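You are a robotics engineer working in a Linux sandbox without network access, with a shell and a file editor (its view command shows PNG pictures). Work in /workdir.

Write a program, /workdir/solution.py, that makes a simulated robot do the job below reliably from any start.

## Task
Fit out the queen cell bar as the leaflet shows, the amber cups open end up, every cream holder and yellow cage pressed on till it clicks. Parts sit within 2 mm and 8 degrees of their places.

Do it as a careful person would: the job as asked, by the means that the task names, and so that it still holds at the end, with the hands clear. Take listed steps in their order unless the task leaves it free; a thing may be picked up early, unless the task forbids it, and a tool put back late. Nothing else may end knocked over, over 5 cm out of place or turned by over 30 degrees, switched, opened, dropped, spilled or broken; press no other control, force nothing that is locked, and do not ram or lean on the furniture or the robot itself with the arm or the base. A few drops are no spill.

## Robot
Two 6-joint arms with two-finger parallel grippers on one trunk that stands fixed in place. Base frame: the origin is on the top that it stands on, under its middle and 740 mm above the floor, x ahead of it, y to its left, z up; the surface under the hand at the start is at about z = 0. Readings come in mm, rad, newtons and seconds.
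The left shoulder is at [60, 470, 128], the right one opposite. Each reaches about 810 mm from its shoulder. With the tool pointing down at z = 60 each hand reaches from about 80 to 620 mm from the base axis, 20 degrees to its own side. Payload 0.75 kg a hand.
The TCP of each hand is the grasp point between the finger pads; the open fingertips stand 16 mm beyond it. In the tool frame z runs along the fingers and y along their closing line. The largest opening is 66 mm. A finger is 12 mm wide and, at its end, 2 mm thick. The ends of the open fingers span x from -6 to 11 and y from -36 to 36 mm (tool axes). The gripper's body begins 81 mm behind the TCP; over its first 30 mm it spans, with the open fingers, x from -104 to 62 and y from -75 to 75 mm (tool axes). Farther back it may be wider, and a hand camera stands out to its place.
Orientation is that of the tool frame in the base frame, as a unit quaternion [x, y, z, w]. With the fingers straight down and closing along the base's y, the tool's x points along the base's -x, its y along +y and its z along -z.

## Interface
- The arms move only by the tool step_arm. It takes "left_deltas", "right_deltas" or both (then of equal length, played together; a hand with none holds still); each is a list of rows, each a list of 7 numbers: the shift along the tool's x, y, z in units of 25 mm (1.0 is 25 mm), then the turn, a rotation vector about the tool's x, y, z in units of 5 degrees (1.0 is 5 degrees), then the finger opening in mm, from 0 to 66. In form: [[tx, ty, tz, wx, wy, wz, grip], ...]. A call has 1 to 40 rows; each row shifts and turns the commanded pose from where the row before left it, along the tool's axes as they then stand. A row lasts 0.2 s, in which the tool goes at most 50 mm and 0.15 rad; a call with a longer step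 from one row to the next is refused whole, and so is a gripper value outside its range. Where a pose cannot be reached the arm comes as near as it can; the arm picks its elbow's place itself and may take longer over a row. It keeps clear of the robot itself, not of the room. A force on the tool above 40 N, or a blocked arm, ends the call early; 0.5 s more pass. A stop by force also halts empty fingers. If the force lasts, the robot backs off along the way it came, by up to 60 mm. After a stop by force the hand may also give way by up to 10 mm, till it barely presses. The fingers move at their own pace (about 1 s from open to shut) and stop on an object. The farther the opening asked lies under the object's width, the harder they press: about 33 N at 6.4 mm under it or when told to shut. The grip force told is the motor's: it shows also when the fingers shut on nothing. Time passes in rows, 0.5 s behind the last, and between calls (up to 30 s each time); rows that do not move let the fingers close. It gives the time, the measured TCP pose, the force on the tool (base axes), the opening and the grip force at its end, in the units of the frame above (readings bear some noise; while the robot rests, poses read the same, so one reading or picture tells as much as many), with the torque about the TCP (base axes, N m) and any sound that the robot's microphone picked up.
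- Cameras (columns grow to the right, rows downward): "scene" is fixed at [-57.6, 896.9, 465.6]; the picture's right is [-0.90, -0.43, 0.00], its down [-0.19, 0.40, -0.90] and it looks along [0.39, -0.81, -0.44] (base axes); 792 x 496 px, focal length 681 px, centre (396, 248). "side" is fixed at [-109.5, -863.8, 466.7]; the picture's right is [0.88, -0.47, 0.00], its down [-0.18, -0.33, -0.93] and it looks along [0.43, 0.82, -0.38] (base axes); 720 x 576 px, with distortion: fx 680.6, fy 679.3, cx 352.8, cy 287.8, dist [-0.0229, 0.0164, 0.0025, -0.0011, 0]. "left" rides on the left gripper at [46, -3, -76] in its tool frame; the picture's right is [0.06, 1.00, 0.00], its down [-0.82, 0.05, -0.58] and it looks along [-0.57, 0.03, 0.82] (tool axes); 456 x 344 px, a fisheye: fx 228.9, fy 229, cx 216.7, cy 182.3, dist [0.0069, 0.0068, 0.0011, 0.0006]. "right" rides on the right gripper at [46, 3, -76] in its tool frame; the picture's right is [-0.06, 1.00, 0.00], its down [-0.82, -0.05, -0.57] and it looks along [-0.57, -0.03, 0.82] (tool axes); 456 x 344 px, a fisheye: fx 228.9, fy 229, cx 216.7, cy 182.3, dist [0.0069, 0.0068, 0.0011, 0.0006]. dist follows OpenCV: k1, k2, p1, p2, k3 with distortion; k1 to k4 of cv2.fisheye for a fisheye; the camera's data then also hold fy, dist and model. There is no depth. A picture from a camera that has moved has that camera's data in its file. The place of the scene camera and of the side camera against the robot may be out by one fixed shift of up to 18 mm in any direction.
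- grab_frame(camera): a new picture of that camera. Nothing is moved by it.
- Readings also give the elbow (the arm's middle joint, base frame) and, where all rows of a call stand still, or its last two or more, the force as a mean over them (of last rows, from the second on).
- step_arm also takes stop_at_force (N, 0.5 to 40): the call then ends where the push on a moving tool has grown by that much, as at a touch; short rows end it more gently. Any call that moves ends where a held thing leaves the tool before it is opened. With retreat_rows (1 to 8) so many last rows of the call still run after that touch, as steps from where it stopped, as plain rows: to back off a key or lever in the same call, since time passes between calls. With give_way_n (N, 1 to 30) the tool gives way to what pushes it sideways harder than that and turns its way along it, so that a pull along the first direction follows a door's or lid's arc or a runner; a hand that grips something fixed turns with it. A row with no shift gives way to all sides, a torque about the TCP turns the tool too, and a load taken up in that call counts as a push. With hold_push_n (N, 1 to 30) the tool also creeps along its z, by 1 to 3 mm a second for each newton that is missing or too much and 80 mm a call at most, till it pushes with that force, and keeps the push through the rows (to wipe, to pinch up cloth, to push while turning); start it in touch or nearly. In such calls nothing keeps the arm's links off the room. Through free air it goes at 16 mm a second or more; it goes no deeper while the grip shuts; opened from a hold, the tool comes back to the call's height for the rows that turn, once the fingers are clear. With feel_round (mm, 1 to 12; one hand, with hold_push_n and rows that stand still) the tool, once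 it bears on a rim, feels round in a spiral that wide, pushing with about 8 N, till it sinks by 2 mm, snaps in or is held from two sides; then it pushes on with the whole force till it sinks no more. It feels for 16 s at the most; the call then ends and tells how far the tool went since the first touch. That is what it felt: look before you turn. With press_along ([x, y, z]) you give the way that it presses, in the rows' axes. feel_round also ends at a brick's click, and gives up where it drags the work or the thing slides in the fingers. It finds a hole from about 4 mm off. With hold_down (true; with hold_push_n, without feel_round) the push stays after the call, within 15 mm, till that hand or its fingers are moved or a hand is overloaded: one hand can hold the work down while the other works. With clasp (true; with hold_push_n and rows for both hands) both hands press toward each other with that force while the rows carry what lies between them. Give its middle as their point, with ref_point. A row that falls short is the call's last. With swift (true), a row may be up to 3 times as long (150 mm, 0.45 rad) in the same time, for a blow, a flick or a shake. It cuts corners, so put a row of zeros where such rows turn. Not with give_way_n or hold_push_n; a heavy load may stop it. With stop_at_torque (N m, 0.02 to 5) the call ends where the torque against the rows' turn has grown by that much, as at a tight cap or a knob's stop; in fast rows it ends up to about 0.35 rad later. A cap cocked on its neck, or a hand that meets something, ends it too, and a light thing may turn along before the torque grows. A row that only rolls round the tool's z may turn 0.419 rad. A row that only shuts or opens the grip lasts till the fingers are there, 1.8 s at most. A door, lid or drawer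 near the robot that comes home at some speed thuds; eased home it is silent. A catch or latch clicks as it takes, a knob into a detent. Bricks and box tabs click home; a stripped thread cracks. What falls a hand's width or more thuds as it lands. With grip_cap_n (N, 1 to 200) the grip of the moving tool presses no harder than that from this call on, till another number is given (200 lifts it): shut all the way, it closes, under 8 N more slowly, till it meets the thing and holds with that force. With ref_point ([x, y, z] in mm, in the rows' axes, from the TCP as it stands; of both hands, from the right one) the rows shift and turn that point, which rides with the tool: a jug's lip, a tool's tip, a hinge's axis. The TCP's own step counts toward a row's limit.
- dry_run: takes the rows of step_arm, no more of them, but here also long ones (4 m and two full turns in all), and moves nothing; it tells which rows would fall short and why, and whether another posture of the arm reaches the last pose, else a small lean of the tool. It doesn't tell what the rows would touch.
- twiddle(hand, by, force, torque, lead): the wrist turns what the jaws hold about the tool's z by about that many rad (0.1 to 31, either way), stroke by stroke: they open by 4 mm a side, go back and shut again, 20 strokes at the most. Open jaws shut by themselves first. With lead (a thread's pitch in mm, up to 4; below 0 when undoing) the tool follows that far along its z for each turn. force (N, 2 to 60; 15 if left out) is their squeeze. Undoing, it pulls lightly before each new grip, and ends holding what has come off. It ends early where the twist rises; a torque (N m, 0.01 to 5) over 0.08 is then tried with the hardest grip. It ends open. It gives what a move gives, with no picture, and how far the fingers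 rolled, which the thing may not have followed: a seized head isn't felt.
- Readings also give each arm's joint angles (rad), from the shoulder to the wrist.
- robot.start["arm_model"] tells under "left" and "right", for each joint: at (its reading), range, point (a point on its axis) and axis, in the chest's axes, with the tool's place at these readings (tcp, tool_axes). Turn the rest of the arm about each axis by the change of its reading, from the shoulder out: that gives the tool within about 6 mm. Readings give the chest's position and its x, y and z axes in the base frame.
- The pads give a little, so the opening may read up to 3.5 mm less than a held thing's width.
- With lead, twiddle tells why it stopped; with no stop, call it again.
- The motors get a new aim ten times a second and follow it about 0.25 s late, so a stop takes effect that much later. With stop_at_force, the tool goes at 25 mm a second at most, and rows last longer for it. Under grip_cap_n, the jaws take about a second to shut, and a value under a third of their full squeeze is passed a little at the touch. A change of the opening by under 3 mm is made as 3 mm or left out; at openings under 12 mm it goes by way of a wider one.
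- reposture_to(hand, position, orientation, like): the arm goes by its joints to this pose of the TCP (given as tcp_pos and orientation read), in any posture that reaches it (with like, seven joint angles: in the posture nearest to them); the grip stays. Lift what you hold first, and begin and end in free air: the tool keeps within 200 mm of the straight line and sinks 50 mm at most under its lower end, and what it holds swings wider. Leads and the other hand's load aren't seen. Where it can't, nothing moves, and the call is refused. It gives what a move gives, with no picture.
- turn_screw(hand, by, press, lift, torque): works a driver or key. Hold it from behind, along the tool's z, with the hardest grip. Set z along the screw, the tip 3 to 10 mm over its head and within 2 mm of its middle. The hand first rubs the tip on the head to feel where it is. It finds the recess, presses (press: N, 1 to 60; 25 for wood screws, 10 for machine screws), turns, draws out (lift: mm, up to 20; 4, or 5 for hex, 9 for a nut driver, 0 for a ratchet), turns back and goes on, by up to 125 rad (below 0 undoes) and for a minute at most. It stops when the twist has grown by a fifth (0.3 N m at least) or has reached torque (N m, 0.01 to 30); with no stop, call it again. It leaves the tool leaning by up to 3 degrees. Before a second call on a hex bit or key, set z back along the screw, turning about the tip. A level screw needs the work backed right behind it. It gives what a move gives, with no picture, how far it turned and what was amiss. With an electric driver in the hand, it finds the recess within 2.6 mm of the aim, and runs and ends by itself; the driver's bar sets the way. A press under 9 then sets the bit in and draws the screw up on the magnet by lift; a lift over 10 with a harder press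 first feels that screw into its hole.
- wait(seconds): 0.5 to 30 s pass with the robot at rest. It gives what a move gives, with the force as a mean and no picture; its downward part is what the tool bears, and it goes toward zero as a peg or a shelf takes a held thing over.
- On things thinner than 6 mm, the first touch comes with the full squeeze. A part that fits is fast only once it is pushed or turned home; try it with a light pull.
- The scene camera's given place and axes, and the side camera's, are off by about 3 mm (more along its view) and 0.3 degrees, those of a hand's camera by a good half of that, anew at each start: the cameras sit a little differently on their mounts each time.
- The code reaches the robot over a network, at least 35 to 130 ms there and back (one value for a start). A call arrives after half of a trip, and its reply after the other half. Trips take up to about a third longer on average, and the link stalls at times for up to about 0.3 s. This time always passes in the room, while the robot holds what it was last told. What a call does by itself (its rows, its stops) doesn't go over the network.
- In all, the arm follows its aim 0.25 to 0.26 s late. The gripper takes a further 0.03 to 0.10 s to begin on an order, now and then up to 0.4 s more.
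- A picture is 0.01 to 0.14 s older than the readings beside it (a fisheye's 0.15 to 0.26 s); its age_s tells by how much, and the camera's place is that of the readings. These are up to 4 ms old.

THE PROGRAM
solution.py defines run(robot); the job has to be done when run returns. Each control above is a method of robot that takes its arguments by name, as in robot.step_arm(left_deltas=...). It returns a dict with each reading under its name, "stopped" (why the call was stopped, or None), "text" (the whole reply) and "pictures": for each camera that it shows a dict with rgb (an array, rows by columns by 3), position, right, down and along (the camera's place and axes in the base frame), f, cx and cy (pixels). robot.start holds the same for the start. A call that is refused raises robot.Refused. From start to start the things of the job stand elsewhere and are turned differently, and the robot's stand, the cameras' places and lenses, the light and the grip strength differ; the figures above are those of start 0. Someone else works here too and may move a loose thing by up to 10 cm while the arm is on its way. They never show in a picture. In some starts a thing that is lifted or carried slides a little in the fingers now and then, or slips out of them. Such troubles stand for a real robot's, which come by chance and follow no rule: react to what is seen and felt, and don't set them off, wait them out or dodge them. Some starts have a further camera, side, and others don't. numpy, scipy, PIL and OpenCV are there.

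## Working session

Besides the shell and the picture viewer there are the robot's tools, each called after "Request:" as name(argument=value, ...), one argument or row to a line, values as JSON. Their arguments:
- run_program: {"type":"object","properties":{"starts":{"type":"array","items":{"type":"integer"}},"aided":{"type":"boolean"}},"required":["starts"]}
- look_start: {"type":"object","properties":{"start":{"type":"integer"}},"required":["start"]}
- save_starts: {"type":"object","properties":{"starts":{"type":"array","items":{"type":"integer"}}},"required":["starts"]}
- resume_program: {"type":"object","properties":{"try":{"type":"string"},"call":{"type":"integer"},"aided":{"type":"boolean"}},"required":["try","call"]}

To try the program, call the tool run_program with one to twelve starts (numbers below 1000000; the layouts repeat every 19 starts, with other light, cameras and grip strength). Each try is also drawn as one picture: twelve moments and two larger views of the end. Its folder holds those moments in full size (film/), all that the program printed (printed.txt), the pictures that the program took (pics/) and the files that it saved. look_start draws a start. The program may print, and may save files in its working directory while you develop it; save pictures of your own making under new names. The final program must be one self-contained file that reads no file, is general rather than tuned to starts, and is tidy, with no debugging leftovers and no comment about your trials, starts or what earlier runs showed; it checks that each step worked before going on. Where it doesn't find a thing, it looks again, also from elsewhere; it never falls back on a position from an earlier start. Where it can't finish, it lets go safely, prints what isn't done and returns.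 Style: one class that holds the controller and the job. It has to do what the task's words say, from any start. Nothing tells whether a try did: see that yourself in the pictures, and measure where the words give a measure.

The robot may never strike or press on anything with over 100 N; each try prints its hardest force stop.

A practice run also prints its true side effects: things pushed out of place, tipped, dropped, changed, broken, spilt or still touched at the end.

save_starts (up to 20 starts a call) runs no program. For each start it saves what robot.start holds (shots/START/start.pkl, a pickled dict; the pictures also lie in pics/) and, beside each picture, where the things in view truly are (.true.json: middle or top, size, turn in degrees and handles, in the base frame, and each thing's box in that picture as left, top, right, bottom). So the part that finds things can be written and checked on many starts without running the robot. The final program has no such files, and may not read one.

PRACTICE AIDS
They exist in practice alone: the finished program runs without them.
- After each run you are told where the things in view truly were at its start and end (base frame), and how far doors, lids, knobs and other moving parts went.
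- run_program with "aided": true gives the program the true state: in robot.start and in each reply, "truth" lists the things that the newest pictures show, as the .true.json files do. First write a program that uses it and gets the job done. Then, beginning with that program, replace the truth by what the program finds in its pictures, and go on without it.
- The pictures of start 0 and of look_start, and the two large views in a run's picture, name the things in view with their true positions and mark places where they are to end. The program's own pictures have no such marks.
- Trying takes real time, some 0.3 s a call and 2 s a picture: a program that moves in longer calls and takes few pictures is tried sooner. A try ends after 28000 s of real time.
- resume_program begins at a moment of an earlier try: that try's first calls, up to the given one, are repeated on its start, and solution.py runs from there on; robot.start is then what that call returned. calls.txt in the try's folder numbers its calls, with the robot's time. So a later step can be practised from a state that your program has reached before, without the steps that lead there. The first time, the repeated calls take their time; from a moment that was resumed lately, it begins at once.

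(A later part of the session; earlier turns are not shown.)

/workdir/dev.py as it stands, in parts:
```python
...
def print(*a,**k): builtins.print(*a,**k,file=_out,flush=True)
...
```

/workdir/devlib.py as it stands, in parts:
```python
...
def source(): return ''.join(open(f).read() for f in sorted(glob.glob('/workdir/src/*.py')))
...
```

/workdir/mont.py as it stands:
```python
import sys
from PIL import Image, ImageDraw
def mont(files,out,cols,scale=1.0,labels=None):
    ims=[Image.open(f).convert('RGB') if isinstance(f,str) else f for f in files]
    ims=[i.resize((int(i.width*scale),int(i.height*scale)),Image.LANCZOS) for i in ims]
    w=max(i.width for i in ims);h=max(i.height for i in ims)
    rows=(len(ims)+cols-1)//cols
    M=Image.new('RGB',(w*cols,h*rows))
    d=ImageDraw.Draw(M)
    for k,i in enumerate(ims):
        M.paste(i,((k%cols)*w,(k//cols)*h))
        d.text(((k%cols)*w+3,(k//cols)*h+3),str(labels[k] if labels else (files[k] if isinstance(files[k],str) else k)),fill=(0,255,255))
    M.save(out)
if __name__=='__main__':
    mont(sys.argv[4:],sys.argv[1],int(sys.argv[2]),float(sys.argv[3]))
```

```bash
cd /workdir && cat src/80_handle* && cat mk.py devlib.py ed.py rep.sh
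```

```text
    # ------------------------------------------------------------------ handling a part

    def examine(self, part, arms):
        """Measures a part from close by: from above, then aslant till it is plain which way it lies."""
        shape, views, fit = SHAPES[part.kind], [], part
        fitted = [self.seat(socket, part.kind) + rim_points(UP, shape.radius, shape.half)
                  for socket in self.sockets if part.kind in socket.stack and apart(self.seat(socket), part.centre) < 80]

        def cost(stance):
            if not views:
                return stance.cost + 0.05 * stance.distance + 0.02 * abs(stance.pitch) + stance.arm.parked
            spread = min(angle_between(stance.sight, fit.centre - view.eye) for view in views)
            return (stance.cost + 0.05 * stance.distance + 0.3 * abs(spread - 42)
                    - 12 * abs(stance.sight[:2] @ fit.axis[:2])
                    + 30 * hidden(fit.centre[None], fit.centre - stance.sight * stance.distance, screens)[0])

        screens = self.obstacles(part)
        screens = screens[[distances(part.centre[None], each[None])[0] > 3 for each in screens]]
        for _ in range(5):
            stances = self.vantages(arms, fit.centre, (150, 180, 230), (-15, -30, -45, 25) if views else (0, -20, 15, -40))
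            if not stances:
                raise Setback(f"a {part.kind} cannot be looked at")
            stance = min(stances, key=cost)
            arms, stance.arm.grip = [stance.arm], 66.0
            self.travel(stance.arm, stance.q)
            views.append(self.without(self.look(stance.arm), fitted))
            if len(views) == 1:
                fit = self.spot_part(views[0], part)
                continue
            fit = self.identify(views, fit)
            if fit.score < 0 or (fit.score > shape.least and fit.lead > 40 + 0.04 * fit.score):
                break
        if fit.score < shape.least:
            self.parts = [each for each in self.parts if each is not part]
            raise Setback(f"no {part.kind} is where one seemed to be")
        self.put_to_rest(fit)
        vars(fit).update(promise=1.0, doubt=1.0, known=True, seen_by=arms[0])
        body = box(fit.centre, frame_of(fit.axis), [shape.radius, shape.radius, shape.half])[None]
        others = [each for each in self.parts if distances(each.centre[None], body)[0] > 4]
        if len(others) == len(self.parts) or part.doubt > 10:
            others = [each for each in others if each is not part]
        self.parts = others + [fit]
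        return fit

    def refit(self, view, kind, centre, axis, ways, slides=((0, 0, 0),)):
        """Fits a part anew in one picture; it may have shifted a little, or slid, since it was measured."""
        matches = [(*self.seek_part(view, kind, centre + slide, [axis], 6)[0], slide) for slide in np.array(slides)]
        _, match, _, slide = max(matches, key=lambda match: match[0] - match[3] @ match[3] / 4)
        sight, shifts = unit(centre - view.eye), np.array(ways)[:, :3]
        rates = shifts @ (np.eye(3) - 0.8 * np.outer(sight, sight))
        amounts = np.linalg.solve(rates @ rates.T + 0.25 * np.eye(len(ways)), rates @ (match - centre - 0.8 * sight * (sight @ slide)))
        starts = [amounts, None] if np.linalg.norm(match - centre) > 2 else [amounts]
        return max((self.fit_part([view], kind, centre, axis, ways, start) for start in starts), key=lambda fit: fit.score)

    def holds_something(self, arm):
        return arm.grip == 0 and self.opening(arm) > 4

    def measure_held(self, arm, held, across, along, swing):
        """Finds how the part sits in the fingers, given how far (mm, rad) it may be from an earlier estimate."""
        view, shape = self.look(arm), SHAPES[held.kind]
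        if not self.holds_something(arm):
            raise Setback(f"the {held.kind} slipped out of the fingers")
        place, axes = self.pose(arm, view.q)
        x, y, z = axes.T
        lever = axes @ (held.centre - FINGERTIP + 5 * UP)
        ways = [[*x * across, 0, 0, 0], [*y * 0.5, 0, 0, 0], [*z * along, 0, 0, 0], [*np.cross(y, lever) * swing, *y * swing]]
        guess = held.kind, place + axes @ held.centre, axes @ held.axis
        slides = np.outer(np.arange(-2, 3) * shape.half / 6, z)
        fit = self.refit(view, *guess, ways, slides)
        self.note("swing", arm, angle_between(fit.axis, guess[2]), fit)
        if angle_between(fit.axis, guess[2]) < shape.vague:
            fit = self.refit(view, *guess, ways[:3], slides)
        if fit.score > 0:
            arm.held = Record(kind=held.kind, centre=(fit.centre - place) @ axes, axis=fit.axis @ axes)
        self.note("held", arm, held, fit)
        return view

    def lower(self, arm, place, axes, gap):
        """Lines the fingertips up some way over a pose, then goes straight down to it. Tells how far off they stay."""
        self.glide(arm, place + gap * UP, axes)
        error = self.settle(arm, place + gap * UP, axes, FINGERTIP, 0.7, 2.0, tries=6)
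        if np.linalg.norm(error[:2]) > 2.5:
            raise self.snag(arm, arm.q, "the hand cannot be lined up")
        self.glide(arm, place + UP, axes, step=5)
        error = self.settle(arm, place, axes, FINGERTIP, 1.0, 0.8, tries=3)
        self.note("lower", arm, error, None)
        return np.linalg.norm(error)

    def rise(self, arm, height):
        """Takes the tool straight up, or up and inward where the arm is too short for that."""
        place, axes = self.pose(arm)
        goals = (place + height * UP + drift * unit((arm.shoulder - place) * [1, 1, 0]) for drift in (0, 10, 25, 50))
        self.glide(arm, next((goal for goal in goals if self.solve(arm, goal, axes) is not None), place))

    def pick(self, part, grasp):
        """Takes hold of a part, after a last look at it from between the fingers."""
        arm, shape = grasp.arm, SHAPES[part.kind]
        arm.grip = grasp.opening
        self.travel(arm, grasp.above)
        ways = [[4, 0, 0, 0, 0, 0], [0, 4, 0, 0, 0, 0], [0, 0, 0, 0, 0, 0.1]]
        fit = self.refit(self.look(arm), part.kind, part.centre + part.lift * UP, part.axis, ways)
        self.note("pregrasp", arm, part, fit)
        if fit.score < 10:
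            part.known = False
            raise Setback(f"the {part.kind} is no longer there")
        swing = about(UP, bearing(fit.axis) - bearing(part.axis) if abs(part.axis[2]) < 0.7 else 0)
        if self.lower(arm, fit.centre + swing @ (grasp.place - part.centre), swing @ grasp.axes, grasp.rise - 16) > 5:
            raise self.snag(arm, grasp.q, f"the fingers cannot get down to the {part.kind}")
        held = self.as_held(fit, *self.pose(arm))
        self.set_grip(arm, 0, grip_cap_n=shape.squeeze)
        if abs(self.opening(arm) - shape.width) > 3.5:
            self.release(arm, grasp.opening, grasp.rise)
            raise self.snag(arm, grasp.q, f"the fingers did not get the {part.kind}")
        self.parts = [each for each in self.parts if each is not part]
        arm.held = held
        self.rise(arm, grasp.rise)
        self.measure_held(arm, held, 2.5, 1.0, 0.05)

    def release(self, arm, opening, height):
        self.set_grip(arm, opening)
        arm.held = None
        self.rise(arm, height)

    def set_down(self, arm, landing, lift):
        """Puts the held part on a spot of the table."""
        self.travel(arm, landing.above)
        self.measure_held(arm, arm.held, 1.5, 1.5, 0.08)
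        place, axes = self.setting_pose(arm.held, landing.target + lift * UP, landing.heading, landing.tilt, False)
        if self.lower(arm, place, axes, 8) > 10:
            raise self.snag(arm, landing.q, f"the {arm.held.kind} cannot be set down")
        self.parts.append(self.as_set_down(arm.held, *self.pose(arm)))
        self.note("down", arm, arm.held, self.parts[-1])
        self.release(arm, landing.opening, landing.rise)

    def seat_as_seen(self, view, socket, kind):
        """Where a part belongs on a socket, as the picture shows it to the arm that took it."""
        place, axes = self.pose(view.arm, view.q)
        clear = self.without(view, [place + outline_of(view.arm.held) @ axes.T] if view.arm.held else [])
        fit = self.fit_jig(clear, self.jig, (2.0, 0.01), 5)
        self.note("jig", view.arm, view, fit)
        if fit is None:
            return self.seat(socket, kind)
        return view.eye + view.axes @ fit.axes.T @ ([0, socket.y, PLATE_TOP + SHAPES[kind].seat] - fit.eye)

    def steer(self, arm, goal, foot, drop=0.0):
        """A fine step that takes the held part's foot over a goal, and down or up. Gives its height over the goal.

        Only shoulder and wrist correct its place, for base and elbow would jump when they cross their slack.
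        """
        point, rates = self.tool_point(arm, foot)
        motion = np.linalg.solve(rates, [0, 0, -max(drop, 0), 0, 0, 0])
        motion[FINE_JOINTS] += np.linalg.solve(rates[:3, FINE_JOINTS], [*(goal - point)[:2] / 2, max(-drop, 0)])
        if drop:
            motion[1] += np.sign(drop) * self.slack(arm, arm.q)[1] - arm.play[1]
        self.send(arm, [arm.command + motion])
        point = self.tool_point(arm, foot)[0]
        self.note("press", arm, -abs(drop) - 50 * (drop < 0), point - goal)
        if point[2] < goal[2] + SHAPES[arm.held.kind].entry and apart(point, goal) > 3.3:
            raise Setback(f"a {arm.held.kind} went astray over its socket")
        return point[2] - goal[2]

    def hover(self, arm, goal, foot, tolerance, tries):
        """Steers the held part's foot till it is right over a goal."""
        for _ in range(tries):
            if apart(self.tool_point(arm, foot)[0], goal) < tolerance:
                return
            self.steer(arm, goal, foot)

    def line_up(self, arm, landing, held):
        """Brings the held part just over its socket, by sight. Gives where its foot belongs, and that foot."""
        shape = SHAPES[held.kind]
        for attempt in range(4):
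            view = self.measure_held(arm, held, 0.7, 3.0, 0.05)
            seat = self.seat_as_seen(view, landing.socket, held.kind)
            place, axes = self.setting_pose(arm.held, seat, landing.heading, 0, True)
            foot = arm.held.centre - shape.half * arm.held.axis
            goal = place + axes @ foot
            offset = self.tool_point(arm, foot)[0] - goal
            self.note("gap", arm, seat, offset)
            if not attempt or np.linalg.norm(offset[:2]) > 4 or offset[2] < shape.entry + 1:
                self.glide(arm, place + (shape.entry + 4.5) * UP, axes, step=5)
                # Base and wrist are left in the middle of their slack, where they stand stillest.
                self.send(arm, [arm.command - arm.play * [1, 0, 0, 1, 1, 1]])
                self.steer(arm, goal, foot)
            elif np.linalg.norm(offset[:2]) < 1.0:
                break
            self.hover(arm, goal, foot, 0.6, 10)
        return goal, foot

    def descend(self, arm, goal, foot):
        """Takes the held part down in strides till it is inside its mouth or rests on something. Gives its height."""
        shape = SHAPES[arm.held.kind]
        heights = [self.tool_point(arm, foot)[0][2] - goal[2]]
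        while heights[-1] > shape.inside and (len(heights) < 4 or heights[-4] - heights[-1] > 1.5):
            if heights[-1] > 5.5:
                self.hover(arm, goal, foot, 1.0, 3)
            heights.append(self.steer(arm, goal, foot, 2.0))
        return heights[-1]

    def press(self, arm, goal, foot, bias, clicks):
        """Pushes straight down, harder step by step, till one step after a new click."""
        axes = self.pose(arm)[1]
        for push in PUSHES:
            clicked = self.clicks > clicks
            point, rates = self.tool_point(arm, foot)
            q = self.solve(arm, np.r_[goal[:2], point[2] - 1] - axes @ foot, axes)
            if q is None or point[2] < goal[2] - 4 or self.reply[f"{arm.hand}_ft_force"][2] > 31:
                return
            lead = -JOINT_YIELD * rates[2] * push / 1000
            play = 0.7 * self.slack(arm, q) * np.clip((q - arm.q) / 1e-3, -1, 1)
            self.send(arm, [q + self.sag(arm, q) + bias + lead + play], rest=2)
            self.note("press", arm, push, self.tool_point(arm, foot)[0] - goal)
            if clicked:
                return

    def unload(self, arm, bias):
        """Takes the push off; bias is what the joints' commands needed in free air."""
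        self.send(arm, [arm.q + self.sag(arm, arm.q) + bias], rest=1)
        arm.bias, arm.play = bias, np.zeros(6)

    def insert(self, arm, goal, foot):
        """Feels the held part into its mouth and brings it home. Tells whether it got there."""
        shape, clicks, bias = SHAPES[arm.held.kind], self.clicks, arm.bias.copy()
        aims = goal + SEARCH @ self.pose(arm)[1].T * [1, 1, 0]
        height = self.descend(arm, aims[0], foot)
        for aim in aims[1:]:
            if height < shape.rim or self.clicks > clicks:
                break
            self.unload(arm, bias)
            for _ in range(4):
                if self.steer(arm, aim, foot, -2.0) > height + 1.5:
                    break
            self.hover(arm, aim, foot, 0.5, 8)
            height = self.descend(arm, aim, foot)
        if shape.clicks:
            with contextlib.suppress(Setback):
                self.press(arm, goal, foot, bias, clicks)
        self.unload(arm, bias)
        self.note("press", arm, 99, self.tool_point(arm, foot)[0] - goal)
        return self.clicks > clicks if shape.clicks else height < shape.rim

    def sits(self, view, socket, kind):
        """Tells whether a picture shows a part of this kind upright on a socket."""
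        shape, seat = SHAPES[kind], self.seat_as_seen(view, socket, kind)
        ways = np.r_[np.eye(6)[:3], [[*np.cross(way, UP) * 0.3 * shape.half, *way * 0.3] for way in (EX, EY)]]
        fit = self.refit(view, kind, seat, UP, ways)
        if not shape.clicks:
            # A loose fit can wedge aslant, and then half looks like one that stands upright.
            tipped = [about(UP, azimuth) @ about(EY, 32) @ UP for azimuth in range(0, 360, 45)]
            _, centre, axis = max(self.seek_part(view, kind, seat + UP, tipped, 5), key=lambda match: match[0])
            rival = self.fit_part([view], kind, centre, axis, loose_ways(axis, 1.5, 1.5, 0.2))
            fit = rival if rival.score > fit.score + 60 else fit
        sits = fit.score > 0 and angle_between(fit.axis, UP) < 12 and apart(fit.centre, seat) < shape.radius / 3
        self.note("sits", view.arm, sits, (seat, fit))
        return sits

    def confirm(self, socket, view=None):
        """Looks whether the top part of a socket sits right; if not, it counts as a loose part again."""
        kind = socket.stack[-1]
        if view and self.sits(view, socket, kind):
            return
        stances = self.vantages(self.arms.values(), self.seat(socket, kind), (140, 170, 220), (0, -20, 15))
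        for _ in range(1 if view else 2):
            if not stances:
                return
            stance = min(stances, key=lambda stance: stance.cost + 0.05 * stance.distance + 3 * stance.arm.parked)
            self.travel(stance.arm, stance.q)
            if self.sits(self.look(stance.arm), socket, kind):
                return
            stances = [each for each in stances if angle_between(each.sight, stance.sight) > 15]
        print(f"A {kind} does not sit right; it is taken up again.")
        socket.stack.pop()
        self.parts.append(likely_part(kind, self.seat(socket, kind), UP, 2.0, known=True))

    def put_on(self, arm, landing):
        """Fits the held part on its socket."""
        kind = arm.held.kind
        self.travel(arm, landing.above)
        if not self.insert(arm, *self.line_up(arm, landing, arm.held)):
            raise self.snag(arm, landing.q, f"a {kind} does not go home")
        landing.socket.stack.append(kind)
        self.release(arm, landing.opening, APPROACH + SHAPES[kind].half / 2)
        self.confirm(landing.socket, self.look(arm))
        self.note("seated", arm, landing.socket, kind)
import sys
from devlib import source
d=open('/workdir/dev.py').read()
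if len(sys.argv)>2: d=d.replace('RESUME=None',f'RESUME=({sys.argv[1]!r},{sys.argv[2]})')
s=source()
if '\ndef run(robot)' in s: s=s[:s.index('\ndef run(robot)')]
open('/workdir/solution.py','w').write(s+d)
import pickle, glob, sys, time, os, numpy as np
np.set_printoptions(precision=2,suppress=True,linewidth=200)
def source(): return ''.join(open(f).read() for f in sorted(glob.glob('/workdir/src/*.py')))
def load():
    open('/workdir/built.py','w').write(source())
    import importlib,built; return importlib.reload(built)
class Fake:
    def __init__(s,start): s.start=start
from types import SimpleNamespace as Record
from PIL import Image, ImageDraw
from mont import mont
def replay(M,run,only=None):
    L=pickle.load(open(f'/workdir/runs/{run}/log.pkl','rb'))
    if int(run[:3])<=21: M.LINK_FLEX=np.array([0.0, 0.5, 2.5, 4.0, 4.0, 0.0]) * 1e-3
    J=M.QueenCellBar(Fake(L['start']))
    for h,a in J.arms.items():
        if h in L['lens']: a.lens=Record(**L['lens'][h])
        a.calibration=L['cal'][h].copy(); a.finger_fit=Record(x=a.calibration[10:].copy(),information=np.diag([25,25,25,1e7,1e7,1e7]))
    J.jig=L['jig']
    V=[]
    for i,e in enumerate(L['views']):
        if only is not None and i not in only: V.append(None); continue
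        a=J.arms[e['hand']]
        v=Record(arm=a,lens=a.lens,q=e['q'],image=(e['image'] if e['image'].ndim==3 else M.cv2.imdecode(e['image'],1)).astype(np.float32),opening=e['opening'],e=e)
        V.append(J.place_view(v)); v.tones=J.tones(v)
    return J,V,L
def pil(v): return Image.fromarray(np.clip(v.image,0,255).astype(np.uint8))
def from_pics(M,run,only,cals=None):
    """views rebuilt from a run's pics (uncalibrated)"""
    import json
    start=pickle.load(open('/workdir/shots/0/start.pkl','rb'))
    J=M.QueenCellBar(Fake(start))
    fs=sorted(glob.glob(f'/workdir/runs/{run}/pics/*.png'),key=lambda f:int(os.path.basename(f).split('_')[0]))
    fs=[f for f in fs if not os.path.basename(f).startswith('000') and ('left' in f or 'right' in f)]
    V={}
    for i in sorted(set(only)|set(range(14))):
        f=fs[i]; d=json.load(open(f[:-3]+'json')); a=J.arms['left' if 'left' in f else 'right']
        d['rgb']=np.asarray(Image.open(f).convert('RGB'))
        axes=M.nearest_rotation(np.array([d['right'],d['down'],d['along']]).T)
        if a.lens is None:
            J.make_view(a,{**start['pictures'][a.hand],**{k:d[k] for k in ('f','fy','cx','cy','dist','rgb')}}); a.table_tones=[]
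        ha=axes@a.lens.axes.T; a.q=J.posture(a,np.array(d['position'])-ha@a.lens.place,ha)
        J.reply={**J.reply,a.hand+'_opening':66.0}
        V[i]=J.make_view(a,d)
    return J,V
def sub(f,a,b,n=1):
    f=f if '/' in f or f.endswith('dev.py') else __import__('glob').glob(f'/workdir/src/{f}*')[0]
    s=open(f).read(); assert s.count(a)==n,(f,a,s.count(a)); open(f,'w').write(s.replace(a,b))
def between(f,a,b,new):
    f=f if '/' in f or f.endswith('dev.py') else __import__('glob').glob(f'/workdir/src/{f}*')[0]
    s=open(f).read(); assert s.count(a)==1,(f,a,s.count(a)); i=s.index(a); j=len(s) if b is None else s.index(b,i+1)
    open(f,'w').write(s[:i]+new+s[j:])
#!/bin/bash
for d in /workdir/runs/$1_start*; do echo "== $(basename $d)"; grep -E "Looking|END|Traceback|Error|does not sit|>>|missed|not done|Not done" $d/out.txt | grep -v "heard: snap" | cut -c1-170 | uniq -c | head -${2:-14}; done
```

```bash
cd /workdir && cat dev.py && python3 - <<'E'
from devlib import source
for i,l in enumerate(source().split('\n'),1):
    if len(l)>120: print(i,len(l),l.strip()[:100])
E
```

```text
# ---------------- dev helpers
import pickle, time, sys, traceback, builtins, copy
np.set_printoptions(precision=1,suppress=True,linewidth=200)
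_out=open('out.txt','w')
def print(*a,**k): builtins.print(*a,**k,file=_out,flush=True)
KN={'cream cup holder':'holder','amber cell cup':'cup','yellow roller cage':'cage'}
class Spy:
    def __init__(s,robot):
        s.r=robot; s.start=robot.start
        if 'arm_model' not in s.start: s.start={**pickle.load(open('/workdir/shots/0/start.pkl','rb')),**s.start}
        s.Refused=robot.Refused; s.n=0; s.truth=robot.start.get('truth') or []; s.t=0
    def __getattr__(s,name):
        f=getattr(s.r,name)
        def g(**k):
            rep=f(**k); s.n+=1
            if name=='grab_frame' and 'truth' in rep: s.truth=rep['truth']
            if 't' in rep: s.t=rep['t']
            for l in rep['text'].split('\n'):
                if not l.startswith(('left','right','chest','t:','taken','picture','truth','stops so')) and name!='grab_frame': print('      >>',s.n,l)
            return rep
        return g
class Dev(QueenCellBar):
    def __init__(s,robot):
        super().__init__(Spy(robot)); s.views=[]; s.snaps={}; s.presses=[]; s.biases=[np.zeros(6)]
    def look(s,arm,*a,**k):
        v=super().look(arm,*a,**k); v.index=len(s.views)
        s.views.append(dict(hand=arm.hand,q=v.q,image=cv2.imencode('.png',v.image.astype(np.uint8))[1],opening=v.opening,call=s.robot.n,truth=s.robot.truth,
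                            cal=arm.calibration.copy(),jig=None if s.jig is None else s.jig.copy(),tag=sys._getframe(1).f_code.co_name,
                            held=copy.deepcopy(arm.held),stacks=[list(k.stack) for k in s.sockets],notes=[]))
        return v
    def dump(s):
        pickle.dump(dict(views=s.views,start={k:v for k,v in s.robot.start.items()},snaps=s.snaps,fixtures=s.fixtures,
            lens={h:vars(a.lens) for h,a in s.arms.items() if a.lens},cal={h:a.calibration for h,a in s.arms.items()},jig=s.jig),open('log.pkl','wb'))
    def snap(s):
        s.snaps[s.robot.n]=pickle.dumps({k:v for k,v in vars(s).items() if k not in ('robot','views','snaps','jig_sightings')})
    def true(s,kind,c):
        T=[t for t in s.robot.truth if KN.get(t['name'])==kind]
        if not T: return ''
        t=min(T,key=lambda t:np.linalg.norm(np.array(t['centre'])-c))
        return 'T%s t%d d%s'%(np.array(t['centre']).astype(int),t['tilt'],c-t['centre'])
    def diagnose(s,arm):
        print('DIAG',s.lw,'force',s.reply[arm.hand+'_ft_force'],s.reply[arm.hand+'_moment'],'q',s.reply[arm.hand+'_joint angles'],'cmd',arm.command.round(3).tolist(),'bias',arm.bias.round(3).tolist())
        print('DIAG',s.robot.r.dry_run(**{arm.hand+'_deltas':[[0,0,0.2,0,0,0,arm.grip]]})['text'][:400])
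        for c in ('scene','side'):
            try: cv2.imwrite('diag_%d_%s.png'%(s.robot.n,c),np.asarray(s.robot.r.grab_frame(camera=c)['pictures'][c]['rgb'])[...,::-1])
            except Exception: pass
    def head(s): return '[%d v%d]'%(s.robot.n,len(s.views)-1)
    def move_one(s,part):
        print('\n#',s.head(),'t=%.0f'%s.robot.t,part.kind,part.centre,'%.2f'%part.promise); super().move_one(part)
    def release(s,arm,*a):
        if not arm.held: print(s.head(),'missed op',s.opening(arm),s.lw)
        super().release(arm,*a)
    def survey(s,views,*a,**k):
        s.nsurv=getattr(s,'nsurv',0)+1
        if s.nsurv>14: raise RuntimeError('too many surveys')
        super().survey(views,*a,**k); print(s.head(),'survey',list(s.fixtures),' '.join('%s%d,%d(%.2f)'%(p.kind[:2],*p.centre[:2],p.promise) for p in s.parts))
    def calibrate_arm(s,arm):
        n=len(s.jig_sightings); ok=super().calibrate_arm(arm)
        print(s.head(),'cal',arm.hand,np.degrees(arm.calibration[:6]),arm.calibration[6:10]*1e3,arm.calibration[10:13],np.degrees(arm.calibration[13:]),np.array([f.misfit for f in s.jig_sightings[n:]]).round().astype(int),s.jig*[1,1,57.3]); return ok
    def identify(s,views,part):
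        f=super().identify(views,part); s.views[-1]['notes'].append(('fit',copy.deepcopy(f)))
        print(s.head(),'ident',views[0].arm.hand,f.centre,'tilt %.0f az %.0f sc %.0f lead %.0f'%(angle_between(f.axis,UP),bearing(f.axis),f.score,f.lead),s.true(f.kind,f.centre)); return f
    def note(s,what,arm,a,b):
        h=s.head()
        if what not in ('press','bias') and s.presses: print('   press',' '.join(s.presses)); s.presses=[]
        if what=='move':
            g,l=b; print(h,'move',arm.hand,'lift %.1f'%a.lift,'h%.0f p%.0f op%d c%.1f lean %.0f ->'%(bearing(g.axes[:,1])-90,np.degrees(np.arctan2(-g.axes[2,0],-g.axes[2,2])),g.opening,g.cost,lean_of(g.held)),
                'S%d'%l.socket.y if l.socket else l.target[:2],'h%d tilt %d c%.1f'%(l.heading,l.tilt,l.cost))
        elif what=='pregrasp':
            s.views[-1]['notes'].append(('fit',copy.deepcopy(b))); print(h,'pregrasp shift',b.centre-a.centre-a.lift*UP,'sc %.0f'%(b.score),s.true(b.kind,b.centre))
        elif what=='held':
            s.views[-1]['notes'].append(('fit',copy.deepcopy(b)))
            print(h,'held',arm.held.centre,'d',arm.held.centre-a.centre,'lean %.1f/%.1f op %.1f sc %.0f'%(lean_of(arm.held),lean_of(a),s.opening(arm),b.score),s.sw,s.true(b.kind,b.centre),getattr(s,'lw','')); s.lw=''
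        elif what=='jig':
            if b is None: print(h,'jig NOFIT')
            else: s.jn='n%d sh%.2f'%(b.count,b.share)
        elif what=='gap': print(h,'   gap',b,'seat',a,getattr(s,'jn','')); s.jn=''
        elif what=='press': s.presses.append('%d:%.1f,%.1f,%.1f/%.0f%s'%(a,*b,s.reply[arm.hand+'_ft_force'][2],'!' if 'heard' in s.reply['text'] else ''))
        elif what=='down': print(h,'down',b.centre,b.axis,s.lw); s.lw=''
        elif what=='seated': print(h,'SEATED',b,a.y,s.true(b,s.seat(a,b)))
        elif what=='lower':
            s.lw='lw%s'%a
            if np.linalg.norm(a)>5: s.diagnose(arm)
        elif what=='bias':
            s.biases.append(np.abs(a))
            if np.abs(a).max()>0.022 or b>12: print(h,'BIAS',(a*1e3).round(),'off %.0f'%b)
        elif what=='swing': s.sw='sw%.0f/%.0f'%(a,b.score)
        elif what=='sits':
            c,b=b; s.views[-1]['notes'].append(('fit',copy.deepcopy(b))); print(h,'sits',a,b.centre-c,'t%.0f sc %.0f'%(angle_between(b.axis,UP),b.score),s.true(b.kind,c))
        else: print(h,what,a,b)
RESUME=None
def run(robot):
    d=Dev(robot); t0=time.time()
    try:
        if RESUME:
            L=pickle.load(open(f'/workdir/runs/{RESUME[0]}/log.pkl','rb')); vars(d).update(pickle.loads(L['snaps'][RESUME[1]])); d.robot.n=RESUME[1]; d.calibrated=True
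        d.work(); d.finish()
    except Exception: print(traceback.format_exc())
    finally:
        print('END calls',d.robot.n,'views',len(d.views),'t %.0f'%d.robot.t,'real %.0f cpu %.0f'%(time.time()-t0,time.process_time()),[len(k.stack) for k in d.sockets],'maxbias',(np.max(d.biases,0)*1e3).round(),'rss',__import__('resource').getrusage(0).ru_maxrss//1024); d.dump()
164 127 return np.array([[radius * np.cos(a), radius * np.sin(a), h] for a in angles for h in (-half, 0, hal
246 130 return np.maximum(ramp(red, 0.1, 0.3) * ramp(blue, -0.12, -0.42), ramp(red - 0.2 * np.minimum(light 
300 123 return cv2.morphologyEx(blur(image, 0.7), cv2.MORPH_OPEN, cv2.getStructuringElement(cv2.MORPH_ELLIPS
632 124 """Each pixel's lightness against that of the table, and its redness and blueness against those of w
635 125 wood = view.free & ((view.lens.rays @ view.axes[2]) < -0.6) & (np.abs(tones - WOOD_TONES) < WOOD_TON
725 127 for a, b, shares, away in ((0, 1, np.linspace(0.35, 0.95, 14), EX), (1, 2, np.linspace(0.25, 0.75, 5
782 125 sides = [to_pixels(view.lens, (points + 3 * sign * brighter - eye) @ axes) + shifts[:, None] for sig
862 124 return blocks + [block for socket in self.sockets if socket is not leave_out for block in self.stack
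872 130 boxes = np.array(self.jig_boxes(self.jig_blocks()) + [self.fixtures[kind][0] for kind in BOARDS if k
877 121 """The least distance of the arm, its hand and its load from the table and the boxes; none if it mee
1033 121 """Fits a part's pose to pictures. Each row of ways is a shift and a turn by which it may be off, as
1162 124 self.fixtures["white"] = [box(foot + axes @ [50, 0, 160], axes, np.array([56, LEAFLET_HALF + 8, 165]
1166 121 found = best_match(board - table, functools.partial(slab_pattern, *half[:2], 12), 140, np.arange(-90
1168 127 self.fixtures[kind] = [box(found[1] + half[2] * UP, about(UP, found[2]), np.array(half) + [margin, m
1206 130 self.vantages([arm], self.seat(socket), (160, 220, 300) if attempt else (230, 320), (-45, -25, 0, 25
1209 129 novelty = [min([np.linalg.norm((stance.q - q) * [2, 2, 2, 1, 1.5, 0.6]) for q in seen] + [0.8 if att
1240 122 grasp = self.stance(arm, place, axes, boxes, shape.width + room, top - (place + axes @ FINGERTIP)[2]
1252 127 return Record(kind=part.kind, centre=(part.centre - place) @ axes * [1, 0, 1], axis=unit(part.axis @
1278 122 stance = self.stance(arm, *self.setting_pose(held, target, heading, tilt, bool(socket)), boxes, open
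1280 130 stance.target, stance.heading, stance.tilt, stance.socket, stance.opening = target, heading, tilt, s
1300 131 landings = [self.landing(arm, held, self.seat(socket, held.kind), 0, self.obstacles(socket), socket)
1307 121 fitters = [arm for arm in self.arms.values() if self.socket_landing(arm, upright, sockets)] or self.
1313 121 strains = [12 + np.linalg.norm(point - arm.shoulder) / 100 if q is None else min(self.strain(arm, q)
1363 121 for socket in self.sockets if part.kind in socket.stack and apart(self.seat(socket), part.centre) < 
1376 123 stances = self.vantages(arms, fit.centre, (150, 180, 230), (-15, -30, -45, 25) if views else (0, -20
1407 135 amounts = np.linalg.solve(rates @ rates.T + 0.25 * np.eye(len(ways)), rates @ (match - centre - 0.8 
1409 123 return max((self.fit_part([view], kind, centre, axis, ways, start) for start in starts), key=lambda 
1422 126 ways = [[*x * across, 0, 0, 0], [*y * 0.5, 0, 0, 0], [*z * along, 0, 0, 0], [*np.cross(y, lever) * s
1649 127 return part.promise / 2 ** sum(miss.kind == part.kind and apart(miss.centre, part.centre) < 20 for m
1661 130 if sum(each.kind == part.kind for each in self.parts) < sum(part.kind not in socket.stack for socket
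1683 125 self.survey(self.overview(shift), guesses=[likely_part(kind, origin + axes @ [0, y, PLATE_TOP], UP, 
1725 129 self.parts.append(likely_part(arm.held.kind, below + (PLATE_TOP + 12) * UP, UP, 2.0, doubt=25.0, kno
1737 125 """Fits all holders, then all cups, then all cages, looking over the table anew for each kind and af
```

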